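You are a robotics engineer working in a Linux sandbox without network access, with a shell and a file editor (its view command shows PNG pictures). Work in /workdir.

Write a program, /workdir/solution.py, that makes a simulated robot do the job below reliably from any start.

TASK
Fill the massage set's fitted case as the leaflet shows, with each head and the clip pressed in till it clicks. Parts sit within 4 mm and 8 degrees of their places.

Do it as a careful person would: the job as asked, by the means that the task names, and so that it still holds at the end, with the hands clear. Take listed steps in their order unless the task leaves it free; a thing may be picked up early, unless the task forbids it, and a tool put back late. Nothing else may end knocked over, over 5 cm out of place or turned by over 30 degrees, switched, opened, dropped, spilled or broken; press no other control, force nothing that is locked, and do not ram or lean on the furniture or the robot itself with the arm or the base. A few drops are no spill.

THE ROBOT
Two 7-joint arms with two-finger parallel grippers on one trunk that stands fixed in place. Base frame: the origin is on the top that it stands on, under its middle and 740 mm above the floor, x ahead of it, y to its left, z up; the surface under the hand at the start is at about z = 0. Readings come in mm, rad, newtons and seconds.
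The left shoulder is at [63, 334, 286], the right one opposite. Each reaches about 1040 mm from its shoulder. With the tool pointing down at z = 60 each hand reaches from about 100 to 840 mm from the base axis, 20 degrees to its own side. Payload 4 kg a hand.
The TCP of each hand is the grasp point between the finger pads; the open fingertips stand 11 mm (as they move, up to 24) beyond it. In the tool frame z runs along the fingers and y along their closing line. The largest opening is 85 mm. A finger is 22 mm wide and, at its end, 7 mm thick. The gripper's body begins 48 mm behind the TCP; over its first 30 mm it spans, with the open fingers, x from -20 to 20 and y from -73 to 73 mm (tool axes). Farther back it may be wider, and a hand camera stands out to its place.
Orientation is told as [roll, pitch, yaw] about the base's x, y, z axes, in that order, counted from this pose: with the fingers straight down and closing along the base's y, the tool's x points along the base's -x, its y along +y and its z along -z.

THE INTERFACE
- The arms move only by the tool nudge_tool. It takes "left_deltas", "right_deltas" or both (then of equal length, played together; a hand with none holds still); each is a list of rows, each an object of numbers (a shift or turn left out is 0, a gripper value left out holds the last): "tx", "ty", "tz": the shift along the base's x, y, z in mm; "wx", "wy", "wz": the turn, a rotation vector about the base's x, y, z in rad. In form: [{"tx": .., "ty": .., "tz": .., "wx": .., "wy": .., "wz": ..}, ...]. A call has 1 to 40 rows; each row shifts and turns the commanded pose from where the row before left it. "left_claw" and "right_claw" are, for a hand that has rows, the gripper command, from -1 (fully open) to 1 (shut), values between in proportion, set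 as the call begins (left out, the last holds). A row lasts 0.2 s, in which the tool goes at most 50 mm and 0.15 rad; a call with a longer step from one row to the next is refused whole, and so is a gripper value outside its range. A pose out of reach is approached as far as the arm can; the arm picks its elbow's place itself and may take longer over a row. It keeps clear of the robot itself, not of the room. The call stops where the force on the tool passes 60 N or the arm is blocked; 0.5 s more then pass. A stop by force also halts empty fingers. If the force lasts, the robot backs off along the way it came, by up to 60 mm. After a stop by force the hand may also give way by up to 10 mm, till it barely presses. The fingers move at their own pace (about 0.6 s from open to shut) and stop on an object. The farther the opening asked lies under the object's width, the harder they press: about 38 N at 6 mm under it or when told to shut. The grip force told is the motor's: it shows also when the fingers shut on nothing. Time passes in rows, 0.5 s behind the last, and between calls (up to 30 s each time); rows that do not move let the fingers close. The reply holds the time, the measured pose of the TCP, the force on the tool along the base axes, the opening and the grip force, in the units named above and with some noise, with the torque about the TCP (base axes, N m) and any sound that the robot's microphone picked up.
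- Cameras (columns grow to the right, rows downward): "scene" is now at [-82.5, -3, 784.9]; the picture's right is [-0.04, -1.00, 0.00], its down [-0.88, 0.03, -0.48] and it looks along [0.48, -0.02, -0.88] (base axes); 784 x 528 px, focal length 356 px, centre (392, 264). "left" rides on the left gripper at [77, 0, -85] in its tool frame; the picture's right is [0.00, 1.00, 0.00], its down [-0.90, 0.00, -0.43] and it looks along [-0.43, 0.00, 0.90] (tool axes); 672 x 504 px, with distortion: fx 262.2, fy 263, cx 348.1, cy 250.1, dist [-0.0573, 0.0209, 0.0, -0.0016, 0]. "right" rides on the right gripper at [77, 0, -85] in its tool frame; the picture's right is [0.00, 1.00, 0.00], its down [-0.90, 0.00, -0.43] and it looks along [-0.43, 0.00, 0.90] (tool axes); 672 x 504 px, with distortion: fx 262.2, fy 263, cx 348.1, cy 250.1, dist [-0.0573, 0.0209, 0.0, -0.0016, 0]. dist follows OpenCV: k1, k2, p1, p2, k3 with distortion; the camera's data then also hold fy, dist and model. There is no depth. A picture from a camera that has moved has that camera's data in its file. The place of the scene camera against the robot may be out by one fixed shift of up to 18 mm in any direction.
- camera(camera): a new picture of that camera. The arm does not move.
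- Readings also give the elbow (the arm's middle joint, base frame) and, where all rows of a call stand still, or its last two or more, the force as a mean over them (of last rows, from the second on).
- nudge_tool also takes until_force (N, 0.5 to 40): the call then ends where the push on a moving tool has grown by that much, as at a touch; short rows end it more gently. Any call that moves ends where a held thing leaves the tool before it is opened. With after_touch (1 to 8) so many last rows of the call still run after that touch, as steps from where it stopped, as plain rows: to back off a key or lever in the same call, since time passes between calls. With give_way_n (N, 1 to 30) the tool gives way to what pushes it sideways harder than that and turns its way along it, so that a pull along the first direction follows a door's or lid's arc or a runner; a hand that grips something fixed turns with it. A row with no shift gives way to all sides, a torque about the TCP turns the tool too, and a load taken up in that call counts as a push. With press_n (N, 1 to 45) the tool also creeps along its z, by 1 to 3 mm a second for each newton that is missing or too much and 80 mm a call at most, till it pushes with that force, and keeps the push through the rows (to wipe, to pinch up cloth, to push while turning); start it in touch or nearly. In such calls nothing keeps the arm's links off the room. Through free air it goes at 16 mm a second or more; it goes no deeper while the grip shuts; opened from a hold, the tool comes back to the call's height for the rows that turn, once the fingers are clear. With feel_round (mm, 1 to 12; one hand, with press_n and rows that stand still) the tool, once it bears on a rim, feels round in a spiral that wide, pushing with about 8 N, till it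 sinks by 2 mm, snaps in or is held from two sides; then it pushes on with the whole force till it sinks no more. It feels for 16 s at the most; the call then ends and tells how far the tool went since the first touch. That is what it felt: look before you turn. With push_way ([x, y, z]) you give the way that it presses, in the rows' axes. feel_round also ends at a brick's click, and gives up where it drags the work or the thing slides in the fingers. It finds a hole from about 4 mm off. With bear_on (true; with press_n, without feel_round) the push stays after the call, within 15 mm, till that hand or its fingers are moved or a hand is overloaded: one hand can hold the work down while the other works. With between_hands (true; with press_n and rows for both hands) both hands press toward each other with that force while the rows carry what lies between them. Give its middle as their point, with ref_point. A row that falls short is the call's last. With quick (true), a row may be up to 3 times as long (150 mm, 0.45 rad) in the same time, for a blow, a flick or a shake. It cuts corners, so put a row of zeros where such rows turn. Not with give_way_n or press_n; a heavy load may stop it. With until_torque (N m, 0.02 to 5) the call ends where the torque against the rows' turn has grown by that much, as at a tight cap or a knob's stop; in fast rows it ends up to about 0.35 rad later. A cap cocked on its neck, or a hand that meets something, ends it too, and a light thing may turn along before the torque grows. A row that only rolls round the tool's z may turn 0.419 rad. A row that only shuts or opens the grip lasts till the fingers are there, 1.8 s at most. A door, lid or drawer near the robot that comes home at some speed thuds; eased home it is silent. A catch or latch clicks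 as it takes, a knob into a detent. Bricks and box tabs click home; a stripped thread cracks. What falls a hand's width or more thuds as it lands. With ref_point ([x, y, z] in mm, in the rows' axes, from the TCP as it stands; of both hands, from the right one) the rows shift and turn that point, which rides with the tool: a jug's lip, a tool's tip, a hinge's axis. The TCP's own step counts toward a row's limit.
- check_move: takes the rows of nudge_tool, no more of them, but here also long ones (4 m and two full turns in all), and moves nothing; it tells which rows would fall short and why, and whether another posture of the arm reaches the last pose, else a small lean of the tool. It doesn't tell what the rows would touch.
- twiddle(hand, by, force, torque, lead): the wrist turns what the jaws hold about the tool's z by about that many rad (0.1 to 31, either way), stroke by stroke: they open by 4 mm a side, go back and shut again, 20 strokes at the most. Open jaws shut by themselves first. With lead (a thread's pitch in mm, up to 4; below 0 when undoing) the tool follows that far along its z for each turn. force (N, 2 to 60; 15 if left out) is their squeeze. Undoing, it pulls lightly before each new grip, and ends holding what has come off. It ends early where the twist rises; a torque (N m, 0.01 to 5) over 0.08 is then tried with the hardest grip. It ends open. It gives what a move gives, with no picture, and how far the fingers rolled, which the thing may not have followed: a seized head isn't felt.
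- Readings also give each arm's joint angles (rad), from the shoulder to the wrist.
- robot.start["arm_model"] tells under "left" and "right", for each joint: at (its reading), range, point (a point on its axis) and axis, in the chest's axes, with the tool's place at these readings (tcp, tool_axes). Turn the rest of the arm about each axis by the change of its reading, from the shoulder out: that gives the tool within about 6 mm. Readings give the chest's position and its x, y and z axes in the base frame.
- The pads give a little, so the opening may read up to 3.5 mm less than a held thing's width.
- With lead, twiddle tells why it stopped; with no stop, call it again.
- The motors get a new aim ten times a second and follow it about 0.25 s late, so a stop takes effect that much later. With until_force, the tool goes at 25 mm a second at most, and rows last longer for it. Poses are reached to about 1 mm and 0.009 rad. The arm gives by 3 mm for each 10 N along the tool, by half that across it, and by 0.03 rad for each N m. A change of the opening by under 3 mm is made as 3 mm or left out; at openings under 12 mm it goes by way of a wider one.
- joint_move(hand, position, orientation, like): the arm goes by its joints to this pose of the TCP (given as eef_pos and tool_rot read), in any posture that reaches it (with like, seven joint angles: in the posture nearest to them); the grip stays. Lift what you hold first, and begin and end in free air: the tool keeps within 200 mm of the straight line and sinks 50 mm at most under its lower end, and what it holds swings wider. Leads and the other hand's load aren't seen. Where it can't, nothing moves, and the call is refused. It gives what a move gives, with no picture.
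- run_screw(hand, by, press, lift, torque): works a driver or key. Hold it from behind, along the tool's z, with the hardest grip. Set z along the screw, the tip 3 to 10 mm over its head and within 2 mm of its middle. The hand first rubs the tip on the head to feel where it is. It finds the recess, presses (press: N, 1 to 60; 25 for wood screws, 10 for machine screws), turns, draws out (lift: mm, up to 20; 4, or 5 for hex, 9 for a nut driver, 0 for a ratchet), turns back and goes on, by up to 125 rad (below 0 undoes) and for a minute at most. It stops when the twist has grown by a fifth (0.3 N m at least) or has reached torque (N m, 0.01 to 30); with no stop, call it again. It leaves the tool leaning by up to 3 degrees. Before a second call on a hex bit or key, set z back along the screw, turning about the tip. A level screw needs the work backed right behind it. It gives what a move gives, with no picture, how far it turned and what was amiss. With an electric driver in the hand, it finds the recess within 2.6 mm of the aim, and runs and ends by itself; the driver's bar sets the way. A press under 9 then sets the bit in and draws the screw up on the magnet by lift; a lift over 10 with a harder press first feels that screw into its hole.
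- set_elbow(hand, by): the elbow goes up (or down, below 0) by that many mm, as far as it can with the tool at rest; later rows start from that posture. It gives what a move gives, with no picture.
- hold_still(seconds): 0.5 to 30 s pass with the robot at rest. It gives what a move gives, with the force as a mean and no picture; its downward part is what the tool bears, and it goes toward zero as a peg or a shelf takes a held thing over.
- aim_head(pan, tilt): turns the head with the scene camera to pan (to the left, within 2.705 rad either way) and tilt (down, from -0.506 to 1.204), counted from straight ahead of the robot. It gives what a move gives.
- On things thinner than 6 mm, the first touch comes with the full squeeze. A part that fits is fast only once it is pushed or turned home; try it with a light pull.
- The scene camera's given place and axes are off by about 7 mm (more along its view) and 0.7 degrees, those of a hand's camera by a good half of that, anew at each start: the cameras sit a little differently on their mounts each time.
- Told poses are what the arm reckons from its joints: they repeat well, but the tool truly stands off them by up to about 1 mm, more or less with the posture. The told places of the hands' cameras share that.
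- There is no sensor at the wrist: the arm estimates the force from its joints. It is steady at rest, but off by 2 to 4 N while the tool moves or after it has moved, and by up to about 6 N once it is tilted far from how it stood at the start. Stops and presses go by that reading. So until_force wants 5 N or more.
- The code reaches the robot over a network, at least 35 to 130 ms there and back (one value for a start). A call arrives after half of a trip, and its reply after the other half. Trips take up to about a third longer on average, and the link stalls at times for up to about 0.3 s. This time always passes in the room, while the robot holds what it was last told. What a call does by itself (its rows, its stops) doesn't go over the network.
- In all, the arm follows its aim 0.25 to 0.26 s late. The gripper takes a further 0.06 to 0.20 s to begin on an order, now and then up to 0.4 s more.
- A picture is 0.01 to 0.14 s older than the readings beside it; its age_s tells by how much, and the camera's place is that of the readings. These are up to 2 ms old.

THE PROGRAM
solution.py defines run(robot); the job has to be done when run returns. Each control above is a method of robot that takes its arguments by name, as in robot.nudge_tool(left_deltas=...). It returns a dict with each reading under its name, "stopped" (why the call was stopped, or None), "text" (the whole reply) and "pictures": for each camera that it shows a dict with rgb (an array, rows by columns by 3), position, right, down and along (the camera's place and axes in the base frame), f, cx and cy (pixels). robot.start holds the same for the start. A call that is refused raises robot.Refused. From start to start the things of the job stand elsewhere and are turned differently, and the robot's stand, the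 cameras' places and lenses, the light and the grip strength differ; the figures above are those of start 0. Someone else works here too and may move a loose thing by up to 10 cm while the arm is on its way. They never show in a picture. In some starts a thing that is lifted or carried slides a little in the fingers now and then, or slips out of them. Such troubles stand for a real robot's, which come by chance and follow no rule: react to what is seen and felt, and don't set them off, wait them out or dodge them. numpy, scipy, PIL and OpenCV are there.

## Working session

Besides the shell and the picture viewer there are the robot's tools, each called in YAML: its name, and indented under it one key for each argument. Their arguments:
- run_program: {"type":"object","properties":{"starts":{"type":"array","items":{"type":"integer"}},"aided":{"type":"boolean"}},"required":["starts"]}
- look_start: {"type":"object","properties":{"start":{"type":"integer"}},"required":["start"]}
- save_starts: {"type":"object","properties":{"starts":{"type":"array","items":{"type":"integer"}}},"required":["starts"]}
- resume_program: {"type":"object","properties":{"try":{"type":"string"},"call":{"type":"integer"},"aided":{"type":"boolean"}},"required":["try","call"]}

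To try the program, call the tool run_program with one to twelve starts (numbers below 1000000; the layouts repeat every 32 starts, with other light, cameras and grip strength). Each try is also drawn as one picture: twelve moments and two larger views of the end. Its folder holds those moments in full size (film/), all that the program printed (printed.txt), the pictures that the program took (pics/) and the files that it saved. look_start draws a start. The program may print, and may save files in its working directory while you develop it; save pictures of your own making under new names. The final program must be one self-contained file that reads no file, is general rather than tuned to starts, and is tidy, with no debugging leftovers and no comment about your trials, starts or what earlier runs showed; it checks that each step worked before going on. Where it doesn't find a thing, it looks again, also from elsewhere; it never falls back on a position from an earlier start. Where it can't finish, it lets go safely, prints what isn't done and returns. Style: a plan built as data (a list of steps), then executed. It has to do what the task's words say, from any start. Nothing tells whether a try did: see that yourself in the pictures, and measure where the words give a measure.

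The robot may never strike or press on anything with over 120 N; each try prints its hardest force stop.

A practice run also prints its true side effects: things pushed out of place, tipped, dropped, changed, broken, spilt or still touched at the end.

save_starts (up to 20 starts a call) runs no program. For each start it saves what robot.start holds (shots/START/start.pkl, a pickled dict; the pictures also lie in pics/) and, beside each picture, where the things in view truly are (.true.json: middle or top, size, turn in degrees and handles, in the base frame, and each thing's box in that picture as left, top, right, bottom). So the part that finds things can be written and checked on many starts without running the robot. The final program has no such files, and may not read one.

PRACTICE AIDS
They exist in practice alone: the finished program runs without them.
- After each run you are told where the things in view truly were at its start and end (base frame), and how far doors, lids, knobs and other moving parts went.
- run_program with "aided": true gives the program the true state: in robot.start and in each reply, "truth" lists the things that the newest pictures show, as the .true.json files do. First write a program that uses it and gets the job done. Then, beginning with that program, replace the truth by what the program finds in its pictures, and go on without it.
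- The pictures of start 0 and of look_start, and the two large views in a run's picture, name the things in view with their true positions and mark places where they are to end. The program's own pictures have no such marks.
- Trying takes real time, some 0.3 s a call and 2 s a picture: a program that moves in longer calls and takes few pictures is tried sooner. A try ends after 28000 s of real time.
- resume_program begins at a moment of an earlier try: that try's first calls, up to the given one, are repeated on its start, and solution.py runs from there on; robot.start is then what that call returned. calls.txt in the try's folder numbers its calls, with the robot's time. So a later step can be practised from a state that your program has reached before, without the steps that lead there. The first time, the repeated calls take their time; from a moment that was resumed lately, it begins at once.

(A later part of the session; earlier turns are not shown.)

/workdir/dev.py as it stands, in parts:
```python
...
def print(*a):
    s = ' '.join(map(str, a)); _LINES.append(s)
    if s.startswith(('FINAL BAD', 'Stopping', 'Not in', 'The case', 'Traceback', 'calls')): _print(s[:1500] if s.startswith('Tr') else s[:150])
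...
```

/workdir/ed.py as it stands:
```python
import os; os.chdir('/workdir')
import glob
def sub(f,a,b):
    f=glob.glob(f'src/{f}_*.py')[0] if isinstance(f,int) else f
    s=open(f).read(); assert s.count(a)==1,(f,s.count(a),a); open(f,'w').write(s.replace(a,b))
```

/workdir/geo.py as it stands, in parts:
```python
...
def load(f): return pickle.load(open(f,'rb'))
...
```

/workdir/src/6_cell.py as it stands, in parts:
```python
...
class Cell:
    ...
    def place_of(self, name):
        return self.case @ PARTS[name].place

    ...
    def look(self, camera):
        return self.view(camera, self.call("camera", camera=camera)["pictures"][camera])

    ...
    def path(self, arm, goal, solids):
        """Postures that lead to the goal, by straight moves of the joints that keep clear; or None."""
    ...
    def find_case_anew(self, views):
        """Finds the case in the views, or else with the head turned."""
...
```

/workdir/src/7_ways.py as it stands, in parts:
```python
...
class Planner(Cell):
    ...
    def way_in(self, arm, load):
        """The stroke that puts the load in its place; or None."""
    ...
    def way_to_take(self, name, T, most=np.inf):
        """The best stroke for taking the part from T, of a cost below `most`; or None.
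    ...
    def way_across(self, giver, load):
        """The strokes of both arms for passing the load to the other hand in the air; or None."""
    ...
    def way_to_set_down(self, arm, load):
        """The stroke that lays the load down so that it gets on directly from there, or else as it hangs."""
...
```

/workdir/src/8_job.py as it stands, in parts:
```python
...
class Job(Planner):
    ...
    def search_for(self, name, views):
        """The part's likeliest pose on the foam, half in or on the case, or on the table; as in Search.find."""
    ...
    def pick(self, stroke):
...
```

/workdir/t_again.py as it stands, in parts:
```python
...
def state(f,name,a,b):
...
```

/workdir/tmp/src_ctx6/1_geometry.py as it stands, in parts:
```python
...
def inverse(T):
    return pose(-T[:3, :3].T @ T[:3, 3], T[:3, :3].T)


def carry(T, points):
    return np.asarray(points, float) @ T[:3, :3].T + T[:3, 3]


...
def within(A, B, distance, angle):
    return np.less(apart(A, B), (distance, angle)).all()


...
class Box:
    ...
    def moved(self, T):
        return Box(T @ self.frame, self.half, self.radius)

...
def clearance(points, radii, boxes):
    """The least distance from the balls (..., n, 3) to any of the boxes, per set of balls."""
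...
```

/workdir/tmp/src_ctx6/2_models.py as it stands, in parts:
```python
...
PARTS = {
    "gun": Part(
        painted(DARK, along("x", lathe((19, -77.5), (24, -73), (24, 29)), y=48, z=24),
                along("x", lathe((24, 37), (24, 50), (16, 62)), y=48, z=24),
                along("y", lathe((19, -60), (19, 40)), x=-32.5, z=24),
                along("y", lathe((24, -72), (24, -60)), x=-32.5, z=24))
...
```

View /workdir/tmp/a.png

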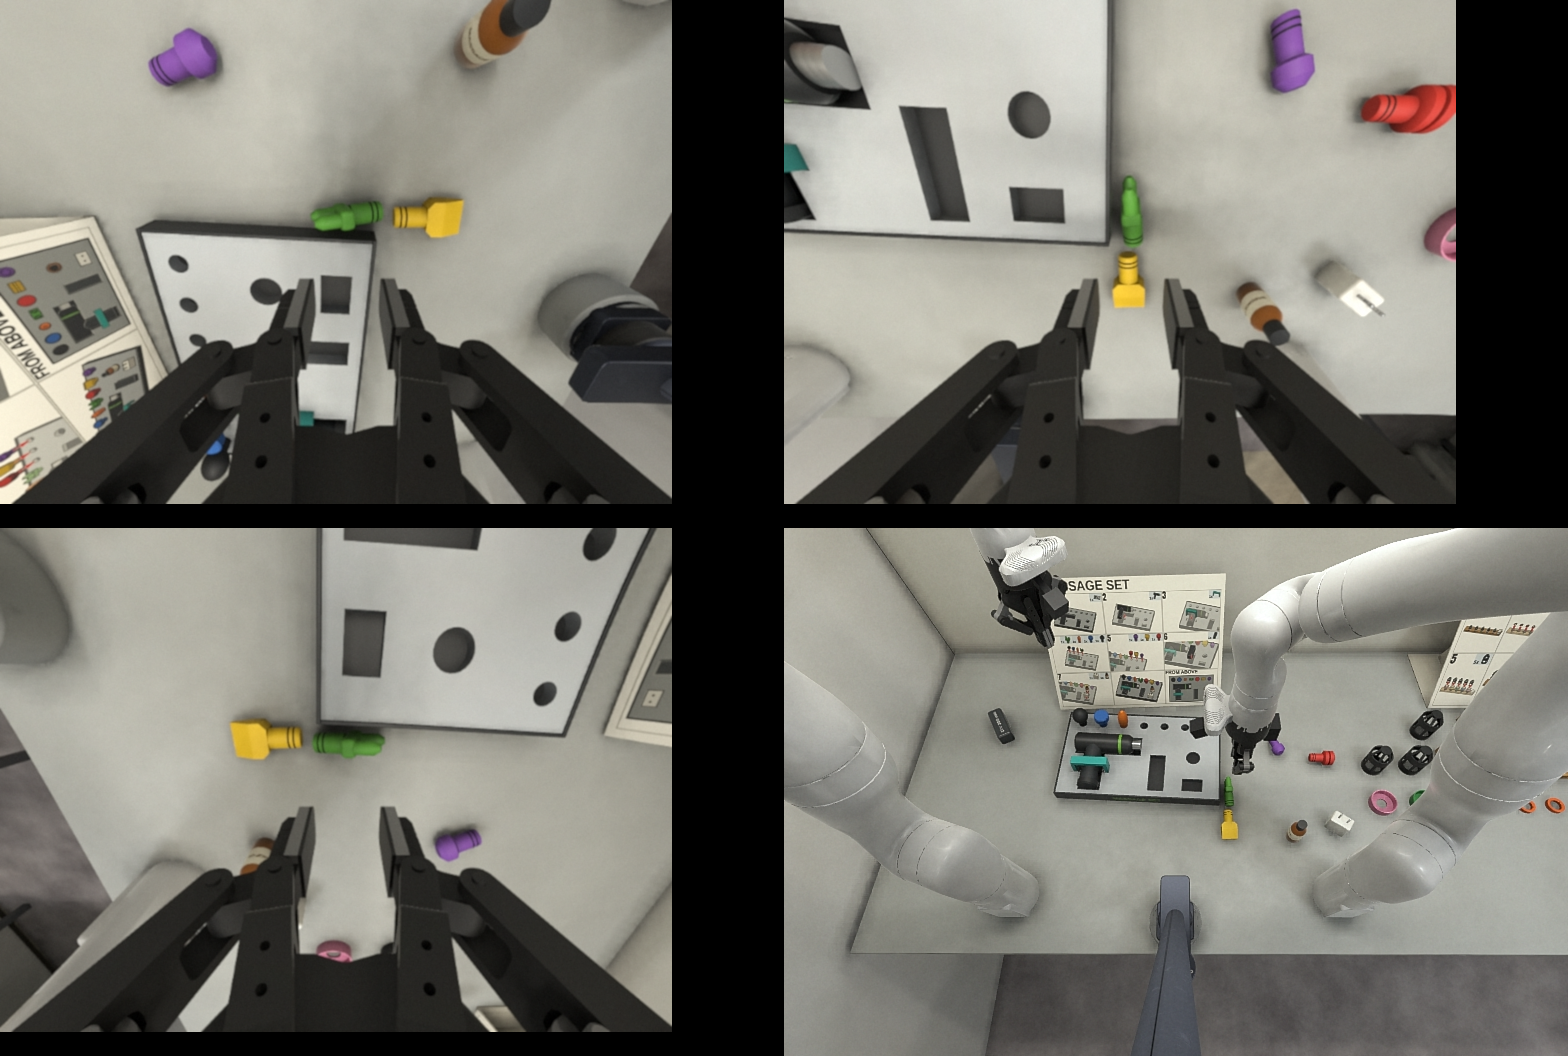

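```bash
cd /workdir && python - <<'E'
from ed import sub
sub(7,'''    def way_to_rake(self, name):
''','''    def way_to_make_room(self, name):
        """The stroke that takes away a loose part from close beside this one; or None."""
        skin = carry(self.poses[name], PARTS[name].skin)
        gaps = {other: clearance(skin, 0, [b.moved(T) for b in PARTS[other].boxes])
                for other, T in self.poses.items() if other != name and not self.is_in_place(other)}
        for other in sorted(gaps, key=gaps.get):
            if gaps[other] < 35 and (stroke := self.way_to_take(other, self.poses[other])):
                return stroke
        return None

    def way_to_rake(self, name):
''')
sub(6,'''    def over_case(self, point):
''','''    def is_in_place(self, name):
        return within(self.poses[name], self.place_of(name), 9, 1)

    def over_case(self, point):
''')
sub(8,'''        if within(self.poses[name], self.place_of(name), 9, 1):  # its pocket holds it
''','''        if self.is_in_place(name):  # its pocket holds it
''')
sub(8,'''        before, self.case = self.case, self.find_case_anew([self.look("scene"), self.look(arm.side)])[0]
        for name, T in self.poses.items():
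            if within(T, before @ PARTS[name].place, 9, 1):
                self.poses[name] = self.case @ inverse(before) @ T
        raise''','''        case = self.find_case_anew([self.look("scene"), self.look(arm.side)])[0]
        for name in filter(self.is_in_place, self.poses):
            self.poses[name] = case @ inverse(self.case) @ self.poses[name]
        self.case = case
        raise''')
sub(8,'''        arm = next((arm for arm in self.arms.values() if arm.load), None)
        if arm is None and name not in self.poses:
''','''        arm = next((arm for arm in self.arms.values() if arm.load), None)
        holding = arm and arm.load.name == name
        if arm is None and name not in self.poses:
''')
sub(8,'elif arm and (stroke := self.way_in(','elif holding and (stroke := self.way_in(')
sub(8,'elif arm and (strokes := self.way_across(','elif holding and (strokes := self.way_across(')
sub(8,'''        elif arm is None and (raking := self.way_to_rake(name)):
''','''        elif arm is None and (stroke := self.way_to_make_room(name)):
            self.pick(stroke)
        elif arm is None and (raking := self.way_to_rake(name)):
''')
E
cat > tmp/f77.py <<'E'
import sys; sys.path.insert(0,'/workdir')
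from t_again import *
j,V,t=state('027_start77','fork',255,265)
w,T=j.search_for('fork',V); j.poses['fork']=T; print(w,T.round(2))
print(j.way_to_take('fork',T), j.way_to_rake('fork'))
s=j.way_to_make_room('fork'); print(s.load.name,s.arm.side,s.end.round(2),s.cost)
del j.poses['wedge']; s.arm.load=s.load; d=j.way_to_set_down(s.arm,s.load); print(d.end[:3,3]); s.arm.load=None; j.poses['wedge']=d.end@d.load.pose
s=j.way_to_take('fork',T); print(s and (s.load.width,s.cost,s.end.round(2)))
E
python tmp/f77.py
```

```text
0.6147915372298254 [[  -0.06   -0.27    0.96  255.92]
 [   1.     -0.01    0.06 -123.17]
 [  -0.01    0.96    0.27   11.21]
 [   0.      0.      0.      1.  ]]
None None
wedge left [[  -1.     -0.02    0.    233.  ]
 [  -0.02    1.      0.   -117.6 ]
 [   0.      0.     -1.     26.  ]
 [   0.      0.      0.      1.  ]] 1.888432721618082
[214.92 -21.5   26.  ]
(np.float64(66.0), np.float64(11.09260242368093), array([[   0.06,   -0.96,    0.27,  284.85],
       [  -1.  ,   -0.06,    0.02, -121.41],
       [   0.  ,   -0.27,   -0.96,   29.96],
       [   0.  ,    0.  ,    0.  ,    1.  ]]))
```

```bash
cd /workdir && ls && ./build.sh && wc -l solution.py src/*.py && cat b.sh build.sh
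```

```text
__pycache__
b.sh
ba.py
base.py
base2.py
brief.py
build.sh
cal1.py
dev.py
drops.py
ed.py
exp1.py
exp2.py
exp3.py
exp4.py
exp5.py
exp6.py
exp7.py
exp_ref.py
fake.py
force.py
geo.py
kin0.py
lib.py
mont.py
ov.py
pics
replay.py
runs
shots
solution.py
src
start0
t_again.py
t_arm.py
t_cand.py
t_dark.py
t_dbg.py
t_find.py
t_find2.py
t_find3.py
t_leaf.py
t_look.py
t_mc.py
t_mc2.py
t_models.py
t_plan.py
t_stat.py
t_stock.py
t_survey.py
tmp
truth.py
2094 solution.py
  2094 solution.py
   159 src/1_geometry.py
   190 src/2_models.py
   268 src/3_vision.py
   145 src/4_arm.py
   242 src/5_finding.py
   309 src/6_cell.py
   258 src/7_ways.py
   426 src/8_job.py
  4091 total
#!/bin/bash
python /workdir/brief.py "$@" | grep -v "^   [a-z]*\[[0-9]*: [LR][0-9]* x \(refused \)\?[LR][0-9]* \(refused \)\?\(snap \)\?b[0-9.]* \(round[^ ]* \)\?\(snap \)\?p24$" | grep -v "^   calls"
#!/bin/bash
# build.sh [final | extra files]
cd /workdir
if [ "$1" = final ]; then cat src/[0-9]*.py > solution.py; else cat src/[0-9]*.py "$@" dev.py > solution.py; fi
python -m py_compile solution.py && wc -l solution.py
```

```bash
cd /workdir && cat src/1_*.py src/8_*.py
```

```text
"""Fills the massage set's fitted case in the leaflet's order.

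Parts and case are found by fitting 3D models to the camera pictures. The gun, battery, charger
and bottle are laid in from above. The heads and the clip lie on their sides: one hand lifts them
and passes them to the other, which holds them upright and presses them in till they click.
Lengths are in mm; poses are 4 x 4 matrices in the base frame unless named otherwise.
"""
import copy
import heapq
from contextlib import contextmanager, suppress
from dataclasses import dataclass, field
from functools import lru_cache, partial
from itertools import product

import cv2
import numpy as np
from scipy.linalg import block_diag
from scipy.spatial.transform import Rotation

# The leaflet's steps; the heads of one step, and the last two parts, may come in any order.
PLAN = [
    ("lay", "gun"),
    ("press", "clip"),
    ("press", "ball"), ("press", "flat"), ("press", "bullet"), ("press", "fork"),
    ("press", "cushion"), ("press", "wedge"), ("press", "dome"),
    ("lay", "battery"),
    ("lay", "charger"), ("lay", "bottle"),
]


class Trouble(Exception):
    """A move did not go as planned; the step goes on from the new state."""


class DeadEnd(Exception):
    """A step can't be finished."""


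# ---------------------------------------------------------------------------- geometry

def pose(position=(0, 0, 0), axes=np.eye(3)):
    T = np.eye(4)
    T[:3, :3], T[:3, 3] = axes, position
    return T


def shift(x=0.0, y=0.0, z=0.0):
    return pose((x, y, z))


def turn(axis, degrees):
    return pose(axes=Rotation.from_euler(axis, degrees, degrees=True).as_matrix())


def twist(vector):
    """The pose that shifts by vector[:3] and turns by the rotation vector vector[3:]."""
    return pose(vector[:3], Rotation.from_rotvec(vector[3:]).as_matrix())


def untwist(T):
    return np.r_[T[:3, 3], Rotation.from_matrix(T[:3, :3]).as_rotvec()]


def inverse(T):
    return pose(-T[:3, :3].T @ T[:3, 3], T[:3, :3].T)


def carry(T, points):
    return np.asarray(points, float) @ T[:3, :3].T + T[:3, 3]


def unit(v):
    return v / np.maximum(np.linalg.norm(v, axis=-1, keepdims=True), 1e-9)


def squared_up(axes):
    u, _, v = np.linalg.svd(np.asarray(axes, float))
    return u @ v


def apart(A, B):
    """Distance (mm) and angle (degrees) between two poses."""
    d = untwist(inverse(A) @ B)
    return np.linalg.norm(d[:3]), np.degrees(np.linalg.norm(d[3:]))


def within(A, B, distance, angle):
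    return np.less(apart(A, B), (distance, angle)).all()


def angle_between(a, b):
    return np.degrees(np.arccos(np.clip(unit(a) @ unit(b), -1, 1)))


def yaw_of(T):
    return np.degrees(np.arctan2(T[1, 0], T[0, 0]))


def levelled(T):
    """The pose set down flat on the table."""
    return shift(T[0, 3], T[1, 3]) @ turn("z", yaw_of(T))


@dataclass
class Box:
    """A box about the origin of its frame, grown by a radius."""
    frame: np.ndarray
    half: np.ndarray
    radius: float = 0.0

    def moved(self, T):
        return Box(T @ self.frame, self.half, self.radius)

    def distance(self, points):
        beyond = np.abs((points - self.frame[:3, 3]) @ self.frame[:3, :3]) - self.half
        x, y, z = np.moveaxis(beyond, -1, 0)
        outside = np.sqrt(np.maximum(x, 0) ** 2 + np.maximum(y, 0) ** 2 + np.maximum(z, 0) ** 2)
        return outside + np.minimum(np.maximum(np.maximum(x, y), z), 0) - self.radius

    def hides(self, eye, points, grow):
        """Which of the points lie behind the box, seen from the eye."""
        start = (eye - self.frame[:3, 3]) @ self.frame[:3, :3]
        way = (points - eye) @ self.frame[:3, :3] + 1e-9
        half = self.half + self.radius + grow
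        a, b = ((-half - start) / way).T, ((half - start) / way).T
        enter, leave = np.maximum.reduce(np.minimum(a, b)), np.minimum.reduce(np.maximum(a, b))
        return (enter < leave) & (enter > 0) & (enter < 1 - 2 * grow / np.linalg.norm(way, axis=-1))

    def skin(self, pitch):
        """Points spread over the surface."""
        half = self.half + self.radius
        ticks = [np.linspace(-h, h, int(np.ceil(2 * h / pitch)) + 1) for h in half]
        grid = np.stack(np.meshgrid(*ticks), -1).reshape(-1, 3)
        return carry(self.frame, grid[(np.abs(grid) > half - 1e-6).any(1)])


def box(x, y, z, radius=0.0):
    low, high = np.sort(np.array([x, y, z], float)).T
    return Box(pose((low + high) / 2), (high - low) / 2, radius)


def capsule(a, b, radius):
    a, b = np.asarray(a, float), np.asarray(b, float)
    axes = Rotation.align_vectors([b - a], [[0, 0, 1]])[0].as_matrix()
    return Box(pose((a + b) / 2, axes), np.array([0, 0, np.linalg.norm(b - a) / 2]), radius)


def clearance(points, radii, boxes):
    """The least distance from the balls (..., n, 3) to any of the boxes, per set of balls."""
    least = np.full(points.shape[:-2], 40.0)
    flat, reach = points.reshape(-1, 3), np.max(radii) + 40
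    low, high = flat.min(0) - reach, flat.max(0) + reach
    for b in boxes:
        extent = np.abs(b.frame[:3, :3]) @ b.half + b.radius
        if (b.frame[:3, 3] + extent > low).all() and (b.frame[:3, 3] - extent < high).all():
            least = np.minimum(least, (b.distance(points) - radii).min(-1))
    return least


# ---------------------------------------------------------------------------- the job

# How far a thing may be off, in mm along and in degrees about the axes.
IN_THE_HAND = np.array([1.5, 1, 1, 2, 3, 2])  # a held part, in the tool's axes
SLIPPED = np.array([8, 1.5, 8, 5, 25, 5])
SEEN_CLOSE = np.array([5, 5, 0.7, 0.15, 0.15, 2])  # the case, as one camera sees it
FALLEN = np.array([20, 20, 6, 10, 10, 20])  # a part that may lean on something
TOUCH, TAMP, PRESSES = 10, 18, (24, 30, 36)  # N
GIVE, SPLAY = 1.1, 0.24  # the most that the arm gives way upward (mm for each N), and the share of it outward
SEATED, ENTERED = 2.5, 9  # the heights over its seat up to which a part counts as right down, and as past the rim
TOLERANCE = 4
CLEAR = 200  # the height from which on a hand is out of the way
MOVES_PER_STEP = 30


class Job(Planner):
    def __init__(self, robot):
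        super().__init__(robot)
        self.done = []
        self.taken = set()  # the parts that have been in a hand
        self.doubted = set()  # those that were looked for anew because no hand could get at them
        self.lost = {}  # where each missing part was last
        self.stood_high = []  # a part's name for each time that it was not right down
        self.way_out = {}  # for a hand that is down among things, the free pose from which it went in

    # ------------------------------------------------------------------------ seeing

    def take_stock(self):
        views = self.survey()
        search = Search(views, self.scenery())
        for name in sorted(PARTS, key=lambda name: -PARTS[name].size):
            measure = partial(fit_part, others=search.others)
            worth, T = search.find(PARTS[name], PARTS[name].rests[:1], 0, measure, self.in_workplace)
            if worth:
                self.poses[name] = T
                if DARK in PARTS[name].colours:
                    search = Search(views, self.scenery() + self.parts())
        self.clutter = Search(views, self.scenery() + self.parts()).clutter()

    def lose(self, name, why):
        self.lost[name] = carry(self.poses.pop(name), PARTS[name].middle)
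        raise Trouble(f"the {name} {why}")

    def search_for(self, name, views):
        """The part's likeliest pose on the foam, half in or on the case, or on the table; as in Search.find."""
        part, case = PARTS[name], CASE_BOX.moved(self.case)
        known, darks = self.walls + self.leaflets + self.parts(), self.darks()
        strange = self.clutter if name in self.taken else []  # it stood there while the part was elsewhere
        measure = partial(fit_part, others=[*known, case], darks=darks, slack=FALLEN)
        above, beside = Search(views, known + darks * (DARK in part.colours)), Search(views, [*known, case])
        places = [(above, FOAM_TOP, self.over_case),
                  (above, FLOOR + 4, lambda spot: case.distance(spot) < part.size),
                  (beside, 0, lambda spot: self.in_workplace(spot) and clearance(spot[None], 0, strange) > 0)]
        return max((search.find(part, part.rests, level, measure, where) for search, level, where in places),
                   key=lambda option: option[0])

    def find_again(self, name):
        """Looks for a missing part where it was and then all over, till it has been seen from close by."""
        part, spot, circled = PARTS[name], self.lost.get(name), []
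        self.call("hold_still", seconds=1.5)
        views = [self.look(camera) for camera in self.fixes]
        for k in range(6):
            if spot is None:
                views += self.look_over(views, self.table_points(), wanted=2 + k, most=5)
            else:
                close = []
                for arm in sorted(self.arms.values(), key=lambda arm: np.linalg.norm(arm.points[1] - spot)):
                    close += self.circle(arm, spot * (1, 1, 0), (170,), most=3 - len(close))
                views += close
                circled.append(spot)
            views.append(self.look("scene"))
            worth, T = self.search_for(name, views)
            spot = carry(T, part.middle) if worth else None
            if worth and any(np.hypot(*(spot - other)[:2]) < 90 for other in circled):
                if worth > 0.35 - 0.06 * k:  # the longer nothing better turns up, the less it takes
                    self.poses[name] = T
                    self.clutter = [b for b in self.clutter if np.hypot(*(b.frame[:2, 3] - spot[:2])) > part.size]
                    return
                spot = None
        raise DeadEnd(f"the {name} is not in sight")

    def refit(self, stroke, share):
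        """Measures where the part lies, with the camera of the hand that is about to take it."""
        name = stroke.load.name
        if self.is_in_place(name):  # its pocket holds it
            return self.poses[name]
        found = fit_part(PARTS[name], self.poses[name], [self.look(stroke.arm.side)], self.parts(but=name),
                         self.darks(but=name), reaches=(9, 7, 5, 3, 2, 2))
        if found.total < 20:  # too little of its outline could show; the grip will tell
            return self.poses[name]
        if not found.good(share, 15):
            self.failed.append(stroke)
            self.lose(name, "is not where it was")
        self.poses[name] = found.pose
        return found.pose

    def case_in(self, view, arm):
        """The case's pose as this view shows it. If it has been moved, all in it has moved along."""
        others = self.parts() + (arm.load.boxes(arm.tool) if arm.load else [])
        found = fit_case(self.case, [view], others, slack=SEEN_CLOSE)
        if found.total < 15:
            return self.case
        if found.share > 0.55 and apart(found.pose, self.case)[0] < 4:
            return found.pose
        self.withdraw(arm)
        case = self.find_case_anew([self.look("scene"), self.look(arm.side)])[0]
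        for name in filter(self.is_in_place, self.poses):
            self.poses[name] = case @ inverse(self.case) @ self.poses[name]
        self.case = case
        raise Trouble("the case is not where it was")

    def check_grip(self, arm):
        load = arm.load
        if load and arm.gap < load.width / 2:
            self.poses[load.name], arm.load = arm.tool @ load.pose, None
            place = self.place_of(load.name)
            if PARTS[load.name].tops and np.hypot(*(self.poses[load.name] - place)[:2, 3]) < 8:
                self.poses[load.name] = place
                raise Trouble(f"the {load.name} slipped out over its pocket")
            self.lose(load.name, "slipped out of the fingers")

    def check_load(self, arm, views):
        """Makes sure that the load is still held, and measures in the views how it sits in the hand."""
        self.check_grip(arm)
        T, frame = arm.tool @ arm.load.pose, arm.tool @ shift(z=10)
        measure = partial(fit_part, PARTS[arm.load.name], views=views, darks=self.darks(), frame=frame)
        best, refined = measure(T, reaches=()), measure(T, slack=IN_THE_HAND)
        if len(views) > 1 or refined.share > best.share + 0.05:
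            best = refined
        if not best.good(0.55, 15):
            guesses = [frame @ shift(z=z) @ turn("y", pitch) @ inverse(frame) @ T
                       for pitch, z in product(range(-45, 46, 15), (0, 6))]
            slipped = max((measure(guess, reaches=(14, 10, 7, 5, 3, 2, 2), slack=SLIPPED) for guess in guesses),
                          key=lambda found: found.share * found.count - sum(apart(found.pose, T)) / 2)
            if slipped.share > best.share + 0.12 and slipped.count > best.count:
                best = slipped
        arm.load.pose = inverse(arm.tool) @ best.pose

    def check_seat(self, name):
        """Feels with a fingertip whether a part that has been laid in is right down in its pocket."""
        for spot in PARTS[name].tops:
            if stroke := self.way_to_touch(name, spot):
                self.go_to_start(stroke)
                self.set_out(stroke, stroke.end)
                if not self.feel(stroke.arm, shift(z=-15) @ stroke.end):
                    self.lose(name, "is not in its pocket")
                if stroke.arm.tool[2, 3] - stroke.end[2, 3] > SEATED:
                    self.press(stroke.arm, TAMP, sink=8)
                high = stroke.arm.tool[2, 3] - stroke.end[2, 3]
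                self.withdraw(stroke.arm)
                if high > (SEATED if self.stood_high.count(name) < 2 else TOLERANCE):
                    self.stood_high.append(name)
                    self.poses[name] = shift(z=high * 0.6) @ self.poses[name]
                    raise Trouble(f"the {name} stands {high:.0f} mm too high")
                if high < -SEATED:
                    self.lose(name, "is not in its pocket")
        self.done.append(name)

    # ------------------------------------------------------------------------ handling

    def go_to_start(self, stroke):
        if not stroke.arm.load and abs(stroke.arm.gap - stroke.opening) > 3:
            self.set_fingers(stroke.arm, stroke.opening)
        with self.relying_on(stroke):
            self.travel(stroke.arm, stroke.postures[0], stroke.postures[1:])

    @contextmanager
    def relying_on(self, stroke):
        """Where the arms don't get to the stroke, another one is chosen next."""
        try:
            yield
        except Trouble:
            if not any(arm.load and arm.gap < arm.load.width / 2 for arm in self.arms.values()):
                self.failed.append(stroke)
            raise

    def give_up_on(self, stroke, why):
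        self.failed.append(stroke)
        raise Trouble(f"the {stroke.arm.side} hand {why} the {stroke.load.name}")

    def set_out(self, stroke, end):
        """Makes sure that the stroke's end is in reach, and notes the way back from it."""
        rows = rows_between(stroke.arm.aim, end, 25)
        if "fall short" in self.call("check_move", **{f"{stroke.arm.side}_deltas": rows})["text"]:
            self.give_up_on(stroke, "falls short with")
        self.way_out[stroke.arm.side] = stroke.start[:3, 3] - stroke.end[:3, 3] + end[:3, 3]

    def withdraw(self, arm):
        """Takes the hand back to the free place from which it went in."""
        if arm.side in self.way_out:
            way = self.way_out[arm.side] - arm.aim[:3, 3]
            self.slide(arm, pose(way / 4) @ arm.aim, step=8)
            self.slide(arm, pose(way * 3 / 4) @ arm.aim)
            del self.way_out[arm.side]

    def grip(self, stroke, end):
        """Shuts the fingers, with the tool about at `end`; that centres the part between them."""
        arm, load = stroke.arm, copy.copy(stroke.load)
        self.set_fingers(arm, 0)
        if not load.width - 5 < arm.gap < load.width + 3:
            self.set_fingers(arm, stroke.opening)
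            self.give_up_on(stroke, "got no proper grip on")
        load.pose = pose(carry(inverse(arm.tool), end[:3, 3]) * (1, 0, 1)) @ load.pose
        arm.load = load

    def let_go(self, stroke, T):
        """Opens the fingers and leaves the load at pose T."""
        self.set_fingers(stroke.arm, stroke.opening)
        self.poses[stroke.load.name], stroke.arm.load = T, None

    def pick(self, stroke):
        arm, name, planned = stroke.arm, stroke.load.name, self.poses[stroke.load.name]
        self.go_to_start(stroke)
        end = self.refit(stroke, 0.55) @ inverse(planned) @ stroke.end
        if not within(end, stroke.end, 5, 6):
            return
        end[2, 3] = stroke.end[2, 3]
        self.set_out(stroke, end)
        self.feel(arm, end)
        if not within(self.refit(stroke, 0.35) @ inverse(planned) @ stroke.end, end, 9, 8):
            raise Trouble(f"the {name} has moved")
        if not within(arm.tool, end, 3, 3):
            self.give_up_on(stroke, "met something on its way to")
        self.grip(stroke, end)
        del self.poses[name]
        self.taken.add(name)
        self.withdraw(arm)

    def hand_over(self, giving, taking):
        giver, taker = giving.arm, taking.arm
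        offset = inverse(giving.end @ giver.load.pose) @ taking.end
        if abs(taker.gap - taking.opening) > 3:
            self.set_fingers(taker, taking.opening)
        with self.relying_on(taking):
            self.travel(giver, giving.postures[1])
            self.travel(taker, taking.postures[0], meeting=True)
        self.check_load(giver, [self.look(taker.side), self.look(giver.side)])
        end = giver.tool @ giver.load.pose @ offset
        if not within(end, taking.end, 8, 8):
            return
        self.set_out(taking, end)
        self.slide(taker, end @ shift(z=-40))
        self.feel(taker, end)
        self.check_grip(giver)
        if not within(taker.tool, end, 3, 3):
            self.give_up_on(taking, "met something on its way to")
        self.grip(taking, end)
        del self.way_out[taker.side]
        self.set_fingers(giver, giving.opening)
        giver.load, self.way_out[giver.side] = None, giving.start[:3, 3]
        self.withdraw(giver)
        self.check_load(taker, [self.look(taker.side), self.look(giver.side)])

    def set_down(self, stroke):
        arm, name, T = stroke.arm, stroke.load.name, stroke.end @ stroke.load.pose
        self.go_to_start(stroke)
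        self.check_load(arm, [self.look(arm.side)])
        end = T @ inverse(arm.load.pose)
        if not within(end, stroke.end, 8, 8):
            return
        self.set_out(stroke, end)
        self.feel(arm, shift(z=-8) @ end)
        self.check_grip(arm)
        self.let_go(stroke, shift(z=-carry(T, PARTS[name].cloud)[:, 2].min()) @ T)
        self.withdraw(arm)
        if all(angle_between(T[2, :3], rest[2, :3]) > 5 for rest in PARTS[name].rests):
            self.lose(name, "could not be laid flat")

    def rake(self, stroke, sweep):
        """Pushes a part that no hand can get hold of out into the open."""
        arm, name = stroke.arm, stroke.load.name
        self.go_to_start(stroke)
        self.set_out(stroke, stroke.end)
        if self.feel(arm, stroke.end):
            self.give_up_on(stroke, "met something beside")
        self.feel(arm, pose(sweep) @ stroke.end)
        self.withdraw(arm)
        self.poses[name] = pose(sweep) @ self.poses[name]
        self.lose(name, "has been pushed out of its corner")

    def miss(self, stroke, why):
        """Notes that the load, as it is held now, did not go in by that stroke."""
        self.check_grip(stroke.arm)
        stroke.arm.load.misses += (stroke.end,)
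        raise Trouble(f"the {stroke.load.name} {why}")

    def line_up(self, stroke, place):
        """Brings the load just over its place, steering by the hand's camera; tells whether it got there."""
        arm, above = stroke.arm, shift(z=FOAM_TOP + 4 - FLOOR)
        view = self.look(arm.side)
        self.check_load(arm, [view])
        end = self.case_in(view, arm) @ place @ inverse(arm.load.pose)
        if not within(end, stroke.end, 8, 8):
            return False
        self.set_out(stroke, end)
        self.slide(arm, shift(z=85) @ end)
        if self.feel(arm, above @ end):
            self.miss(stroke, "met something on its way in")
        for _ in range(3):
            wanted = above @ self.case_in(self.look(arm.side), arm) @ place @ inverse(arm.load.pose)
            close = within(wanted @ arm.load.pose, arm.tool @ arm.load.pose, 1, 1)
            self.slide(arm, wanted @ inverse(arm.tool) @ arm.aim)
            if close:
                break
        return True

    def height(self, arm):
        """How much farther the load can be lowered into its pocket."""
        self.check_grip(arm)
        return min((arm.tool @ arm.load.pose)[2, 3] - FLOOR, lowest(arm.tool, arm.gap) - FOAM_TOP)

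    def lower_in(self, stroke, snug):
        """Lowers the load into its pocket; where it stops too high, the hand feels round for the opening."""
        arm = stroke.arm
        allowed = ENTERED if snug else 0 if stroke.load.name in self.stood_high else SEATED
        self.feel(arm, shift(z=-self.height(arm) - 12) @ arm.aim, force=TOUCH, step=3)
        if self.height(arm) > allowed and not self.clicked:
            start = arm.aim
            self.nudge(arm, [{}] * 2, press_n=TOUCH, feel_round=4, push_way=[0, 0, -1])
            arm.aim, way = arm.tool, (arm.tool - start)[:3, 3]
            if snug and self.height(arm) < ENTERED and np.hypot(*way[:2]) > 2.5:  # it would lean in its hole
                self.feel(arm, pose(np.r_[1.5 * unit(way[:2]), way[2]]) @ start)
        if self.height(arm) > ENTERED and not self.clicked:
            self.miss(stroke, "stays on the rim")

    def press(self, arm, force, sink):
        """Pushes straight down on something that may sink by that much, and eases off again."""
        start, inward = arm.aim, unit((arm.points[1] - arm.aim[:3, 3]) * (1, 1, 0))
        self.feel(arm, pose(force * GIVE * (SPLAY * inward - UP) - sink * UP) @ start, force=force, step=2)
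        eased = shift(z=arm.tool[2, 3] - start[2, 3]) @ start
        self.nudge(arm, rows_between(arm.aim, eased, 8))
        arm.aim = eased

    def press_home(self, stroke):
        """Presses ever harder till the load clicks, lifting it a little between the tries."""
        arm = stroke.arm
        for force in PRESSES:
            self.press(arm, force, sink=max(self.height(arm), 2))
            if self.clicked:
                return
            self.feel(arm, shift(z=3) @ arm.aim)
        self.miss(stroke, "does not click")

    def put_in(self, action, stroke):
        name, place = stroke.load.name, inverse(self.case) @ stroke.end @ stroke.load.pose
        self.go_to_start(stroke)
        if not self.line_up(stroke, place):
            return
        self.clicked = False
        self.lower_in(stroke, snug=action == "press")
        if action == "press":
            self.press_home(stroke)
        self.let_go(stroke, self.place_of(name))
        if self.clicked and action == "press":
            self.done.append(name)
        self.withdraw(stroke.arm)

    # ------------------------------------------------------------------------ the steps

    def advance(self, action, name):
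        """Takes the part one move nearer to its place."""
        for arm in self.arms.values():
            self.withdraw(arm)
            self.check_grip(arm)
        arm = next((arm for arm in self.arms.values() if arm.load), None)
        holding = arm and arm.load.name == name
        if arm is None and name not in self.poses:
            self.find_again(name)
        elif arm is None and action == "lay" and within(self.poses[name], self.place_of(name), 1, 1):
            self.check_seat(name)
        elif arm is None and (stroke := self.way_to_take(name, self.poses[name])):
            self.pick(stroke)
        elif holding and (stroke := self.way_in(arm, arm.load)):
            self.put_in(action, stroke)
        elif holding and (strokes := self.way_across(arm, arm.load)):
            self.hand_over(*strokes)
        elif arm and (stroke := self.way_to_set_down(arm, arm.load)):
            self.set_down(stroke)
        elif self.failed:
            self.failed.clear()
        elif arm is None and name not in self.doubted:
            self.doubted.add(name)
            self.lose(name, "can't be taken from where it seems to lie")
        elif arm is None and (stroke := self.way_to_make_room(name)):
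            self.pick(stroke)
        elif arm is None and (raking := self.way_to_rake(name)):
            self.rake(*raking)
        else:
            raise DeadEnd(f"there is no way on for the {name}")

    def carry_out(self, action, name):
        self.failed.clear()
        for _ in range(MOVES_PER_STEP):
            try:
                self.advance(action, name)
            except Trouble as trouble:
                print(f"{name}: {trouble}")
            if name in self.done:
                return
        raise DeadEnd(f"the {name} did not go in")

    def stand_down(self):
        """Lays down whatever is still held and takes the hands clear."""
        for arm, _ in product(self.arms.values(), range(4)):
            try:
                self.withdraw(arm)
                self.check_grip(arm)
                if arm.load:
                    self.set_down(self.way_to_set_down(arm, arm.load) or self.way_straight_down(arm))
                elif arm.tool[2, 3] < CLEAR:
                    self.park(arm, [])
            except Trouble as trouble:
                print(trouble)


def run(robot):
    job = Job(robot)
    try:
        job.take_stock()
        for action, name in PLAN:
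            job.carry_out(action, name)
    except (Trouble, DeadEnd) as reason:
        print(f"Stopping: {reason}.")
    job.stand_down()
    missing = [name for _, name in PLAN if name not in job.done]
    print(f"Not in the case: {', '.join(missing)}." if missing else "The case is filled.")
```

```bash
cd /workdir && cat src/7_*.py
```

```text
# ---------------------------------------------------------------------------- ways to take and to put

UP = np.array([0.0, 0, 1])
DETOUR = 12  # the cost of laying a part down on its way
LAST_DROP = 6  # how far a held part may have to fall where the fingertips come down first
MISSES_PER_HOLD = 3  # after so many the part is laid down and taken anew
PITCHES = np.linspace(-45, 45, 13)  # how a hand may lean about its fingers' closing line
RAKE = 55  # how far a fingertip goes to push a part out of a corner


@dataclass
class Stroke:
    """A straight move of an arm from a free pose to one where it takes or leaves a load."""
    arm: Arm
    load: Load
    start: np.ndarray
    end: np.ndarray
    postures: np.ndarray  # at the start and at the end
    opening: float
    cost: float


def lowest(tool, gap):
    return carry(tool, hand_skin(round(gap)))[:, 2].min()


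def hold(grip, T, way, flip=1, pitch=0, roll=0):
    """The tool's pose for a grip on a part at T, with the fingers pointing about that way."""
    across = flip * T[:3, :3] @ grip.across
    way = unit(way - (way @ across) * across)
    frame = pose(carry(T, grip.at), np.column_stack([np.cross(across, way), across, way]))
    return frame @ turn("x", roll) @ turn("y", pitch) @ shift(z=grip.depth - tip_reach(grip.width))


def holds(name, T, level):
    """The ways to hold a part that lies at T, as (awkwardness, tool, load), the plainest first."""
    part, found = PARTS[name], []
    on_end = abs(T[2, 2]) > 0.9
    grips = part.side_grips if T[2, 2] < 0.9 and part.side_grips else part.top_grips
    for P, grip in product(part.alike(T) if on_end else [T], grips):
        if abs(P[2, :3] @ grip.across) > 0.45:
            continue
        flips = (1,) if on_end and part.turns != 1 else (1, -1)
        for flip, pitch, roll in product(flips, PITCHES, range(-30, 31, 15) if grip.rolls else [0]):
            tool = hold(grip, P, -UP, flip, pitch, roll)
            back = max(level + 2 - min(lowest(tool, grip.width), lowest(tool, grip.width + 14)), 0) / -tool[2, 2]
            if back < grip.depth - 1.5:
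                tool = tool @ shift(z=-back)
                awkwardness = grip.cost + abs(pitch) / 10 + abs(roll) / 6
                found.append((awkwardness, tool, Load(name, inverse(tool) @ P, grip.width)))
    return sorted(found, key=lambda option: option[0])


def second_holds(load):
    """The holds from above that the other hand can take on a held part, as (cost, its tool, its load).

    The other tool's pose is given in the frame of the first one.
    """
    part, found = PARTS[load.name], []
    giver = hand_boxes(round(load.width + 10))
    for P, grip in product(part.alike(load.pose), part.top_grips):
        tool = hold(grip, P, -P[:3, 2])
        room = hand_room([tool @ shift(z=-back) for back in (0, 20, 40)], grip.width + 14, giver).min()
        if room > 2 and 50 < angle_between(tool[:3, 2], UP) < 150:
            crossed = grip.cost + 2 * abs(tool[1, 1])
            found.append((max(8 - room, 0) / 2 + crossed, tool, Load(load.name, inverse(tool) @ P, grip.width)))
    return sorted(found, key=lambda option: option[0])


class Planner(Cell):
    """Works out how a part gets from where it lies into its place."""

    def stroke(self, arm, end, load, backs, solids, spares=(20, 13, 8)):
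        """A clear stroke to the pose `end`, from the first of the offsets `backs` that allows one."""
        spares = [spare for spare in spares if load.width + spare <= OPEN]
        for back, spare in product(backs, spares):
            tools = [pose(share * back) @ end for share in (0, 0.12, 0.25, 0.5, 0.75, 1)]
            room = hand_room(tools, load.width + spare, solids).min()
            if room < (5 if spare > spares[-1] else 2):
                continue
            found = self.easiest(arm, end, solids + [TABLE], 8)
            if found is None:
                return None
            joints, there = arm.solve(tools[-1], found[1][None])
            if there[0] and arm.leeway(joints[0]) > 0.06 and arm.room(joints, solids)[0] > 8:
                cost = found[0] + max(12 - room, 0) / 4 + (spares[0] - spare) / 10
                cost += 4 * max(0.3 - arm.leeway(joints[0]), 0) + (back is not backs[0])
                return Stroke(arm, load, tools[-1], end, np.array([joints[0], found[1]]), load.width + spare, cost)
        return None

    def beside(self, name, level):
        """The solids that a hand has to keep clear of over a surface at that level."""
        return [*STAND, *self.walls, *self.leaflets, *self.clutter, *self.parts(but=name),
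                *([] if level else [CASE_BOX.moved(self.case)])]

    def way_down(self, arm, load, T, level):
        """The stroke that takes or leaves the load at pose T, on a surface at that level; or None."""
        end = T @ inverse(load.pose)
        short = max(level + 1 - lowest(end, load.width), 0)
        if short > (LAST_DROP if load is arm.load else 0) or end[2, 2] > -0.55:
            return None
        end, up = shift(z=short) @ end, unit(UP - end[2, 1] * end[:3, 1])
        return self.stroke(arm, end, load, [100 * up, -100 * end[:3, 2], 60 * up], self.beside(load.name, level))

    def way_in(self, arm, load):
        """The stroke that puts the load in its place; or None."""
        if len(load.misses) >= MISSES_PER_HOLD:
            return None
        strokes = []
        for T in PARTS[load.name].alike(self.place_of(load.name)):
            end = T @ inverse(load.pose)
            if (lowest(end, load.width) > FOAM_TOP - (LAST_DROP if load is arm.load else 2.5) and end[2, 2] < -0.8
                    and not any(within(end, missed, 12, 10) for missed in load.misses)):
                strokes.append(self.stroke(arm, end, load, [95 * UP], self.beside(load.name, FOAM_TOP), (12, 8)))
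        return self.cheapest(strokes)

    def onward(self, arm, load):
        """The cost of getting a held part into its place without laying it down; inf if it can't be done."""
        stroke = self.way_in(arm, load)
        if stroke:
            return stroke.cost
        for cost, _, second in second_holds(load)[:1]:
            stroke = self.way_in(self.other(arm), second)
            if stroke:
                return cost + stroke.cost
        return np.inf

    def way_to_take(self, name, T, most=np.inf):
        """The best stroke for taking the part from T, of a cost below `most`; or None.

        One that needs the part laid down again on the way counts as costly.
        """
        level = FOAM_TOP * self.over_case(carry(T, PARTS[name].middle))
        own = [b.moved(T) for b in PARTS[name].boxes]
        best = None
        for awkwardness, tool, load in holds(name, T, level):
            if awkwardness >= most:
                break
            if hand_room([tool], min(load.width + 20, OPEN), own)[0] < 1:
                continue
            for arm in self.arms.values():
                stroke = self.way_down(arm, load, tool @ load.pose, level)
                if stroke and awkwardness + stroke.cost < most and not self.has_failed(stroke):
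                    stroke.cost += awkwardness + min(self.onward(arm, load), DETOUR)
                    if stroke.cost < most:
                        best, most = stroke, stroke.cost
        return best

    def way_to_touch(self, name, spot):
        """The stroke that sets shut fingers on that spot of a part that is in its place; or None."""
        T, solids = self.place_of(name), self.beside(name, FOAM_TOP)
        ends = [hold(Grip(spot, (0, 1, 0), 0, 0), T, -UP, flip) for flip in (1, -1)]
        strokes = [self.stroke(arm, end, Load(name, inverse(end) @ T, 0), [50 * UP], solids, (0,))
                   for arm, end in product(self.arms.values(), ends)]
        return self.cheapest(strokes)

    def cheapest(self, strokes):
        strokes = [stroke for stroke in strokes if stroke and not self.has_failed(stroke)]
        return min(strokes, key=lambda stroke: stroke.cost, default=None)

    def has_failed(self, stroke):
        return any(other.arm is stroke.arm and within(other.end, stroke.end, 12, 10) for other in self.failed)

    def way_across(self, giver, load):
        """The strokes of both arms for passing the load to the other hand in the air; or None."""
        taker, solids = self.other(giver), self.solids(but=load.name)
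        best, most = None, np.inf
        for cost, tool, second in second_holds(load)[:4]:
            if not self.way_in(taker, second):
                continue
            middle = carry(load.pose, PARTS[load.name].middle)
            down, over = unit(UP + tool[:3, 2]), unit(UP - tool[:3, 2]) * taker.sign
            meeting = pose(middle, np.column_stack([np.cross(over, -down), over, -down]))
            for x, y, z, yaw in product((370, 310, 430), (0, 90, -90), (160, 220), (0, 25, -25)):
                detour = cost + abs(x - 370) / 100 + abs(y) / 150 + (z - 160) / 50 + abs(yaw) / 40
                end = shift(x, y, z) @ turn("z", yaw) @ inverse(meeting)
                if detour + 0.5 >= most or hand_room([end], load.width + 22, solids, load)[0] < 25:
                    continue
                giving = self.stroke(giver, end, load, [-55 * end[:3, 2]], solids, (22,))
                taking = giving and self.stroke(taker, end @ tool, second, [-60 * (end @ tool)[:3, 2]], solids, (14,))
                if (taking and detour + giving.cost + taking.cost < most and not self.has_failed(taking)
                        and taker.room(taking.postures, giver.boxes(giving.postures[1], load.width)).min() > 15):
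                    best, most = (giving, taking), detour + giving.cost + taking.cost
        return best

    def ways_to_set_down(self, arm, load, rests):
        """Strokes that lay the load on a free spot in one of those ways, the handiest first, with its poses."""
        part, solids = PARTS[load.name], self.beside(load.name, 0)
        spots = np.array(list(product(range(120, 620, 25), range(-560, 600, 25), [20])), float)
        room = clearance(spots[:, None], part.size - 10, solids)
        costs = np.hypot(spots[:, 0] - 300, spots[:, 1]) / 150 + (40 - room) / 8 + 100 * (room < 15)
        for _ in range(25):
            spot = spots[costs.argmin()]
            if costs.min() > 100:
                break
            costs[np.linalg.norm(spots - spot, axis=1) < 60] = np.inf
            options = []
            for rest, yaw in product(rests, range(0, 360, 30)):
                T = part.resting(spot, yaw, rest)
                stroke = self.way_down(arm, load, T, 0)
                if stroke and clearance(carry(T, part.skin), 0, solids) > 15 and not self.has_failed(stroke):
                    options.append((stroke, T))
            yield from sorted(options, key=lambda option: option[0].cost)[:5]

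    def way_to_set_down(self, arm, load):
        """The stroke that lays the load down so that it gets on directly from there, or else as it hangs."""
        part = PARTS[load.name]
        for stroke, T in self.ways_to_set_down(arm, load, part.rests):
            if self.way_to_take(load.name, T, most=DETOUR):
                return stroke
        hanging = [pose(axes=(turn("y", pitch) @ DOWN @ load.pose)[:3, :3]) for pitch in PITCHES]
        for rest in sorted(hanging, key=lambda rest: carry(part.resting((0, 0), 0, rest), part.middle)[2]):
            for stroke, _ in self.ways_to_set_down(arm, load, [rest]):
                return stroke
        return None

    def way_to_make_room(self, name):
        """The stroke that takes away a loose part from close beside this one; or None."""
        skin = carry(self.poses[name], PARTS[name].skin)
        gaps = {other: clearance(skin, 0, [b.moved(T) for b in PARTS[other].boxes])
                for other, T in self.poses.items() if other != name and not self.is_in_place(other)}
        for other in sorted(gaps, key=gaps.get):
            if gaps[other] < 35 and (stroke := self.way_to_take(other, self.poses[other])):
                return stroke
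        return None

    def way_to_rake(self, name):
        """The stroke that sets shut fingers down behind a cornered part, and the shift that frees it; or None."""
        part, T = PARTS[name], self.poses[name]
        middle, shares = carry(T, part.middle), np.linspace(0, 1, 5)
        level = FOAM_TOP * self.over_case(middle)
        solids, own = self.beside(name, level), [b.moved(T) for b in part.boxes]
        sweeps = [RAKE * turn("z", bearing)[:3, 0] for bearing in range(0, 360, 20)]
        rooms = [clearance(carry(T, part.skin) + shares[:, None, None] * sweep, 0, solids) for sweep in sweeps]
        for sweep, room in sorted(zip(sweeps, rooms), key=lambda option: -option[1].sum()):
            if (room.min() < min(room[0] - 1, 3) or self.over_case(middle + sweep) != bool(level)
                    or not self.way_to_take(name, pose(sweep) @ T)):
                continue
            strokes = []
            for yaw, pitch in product(range(0, 360, 30), (0, -20, 20, 40)):
                tool = pose(middle) @ turn("z", yaw) @ DOWN @ turn("y", pitch) @ shift(z=-tip_reach(0))
                tool = shift(z=level + 4 - lowest(tool, 0)) @ tool
                tools = [pose(-back * unit(sweep)) @ tool for back in range(0, 120, 5)]
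                gaps = hand_room(tools, 0, own)
                end = tools[np.argmax((gaps > 3) & (np.minimum.accumulate(gaps) < -3))]
                if gaps.min() < -3 and hand_room([pose(s * sweep) @ end for s in shares], 0, solids).min() > 3:
                    strokes += [self.stroke(arm, end, Load(name, inverse(end) @ T, 0), [80 * UP], solids + own, (0,))
                                for arm in self.arms.values()]
            if stroke := self.cheapest(strokes):
                return stroke, sweep
        return None

    def way_straight_down(self, arm):
        """The stroke that lowers the load onto whatever lies under it."""
        end = shift(z=-carry(arm.tool @ arm.load.pose, PARTS[arm.load.name].cloud)[:, 2].min()) @ arm.tool
        return Stroke(arm, arm.load, arm.tool, end, np.array([arm.joints] * 2), min(arm.load.width + 15, OPEN), 0)
```

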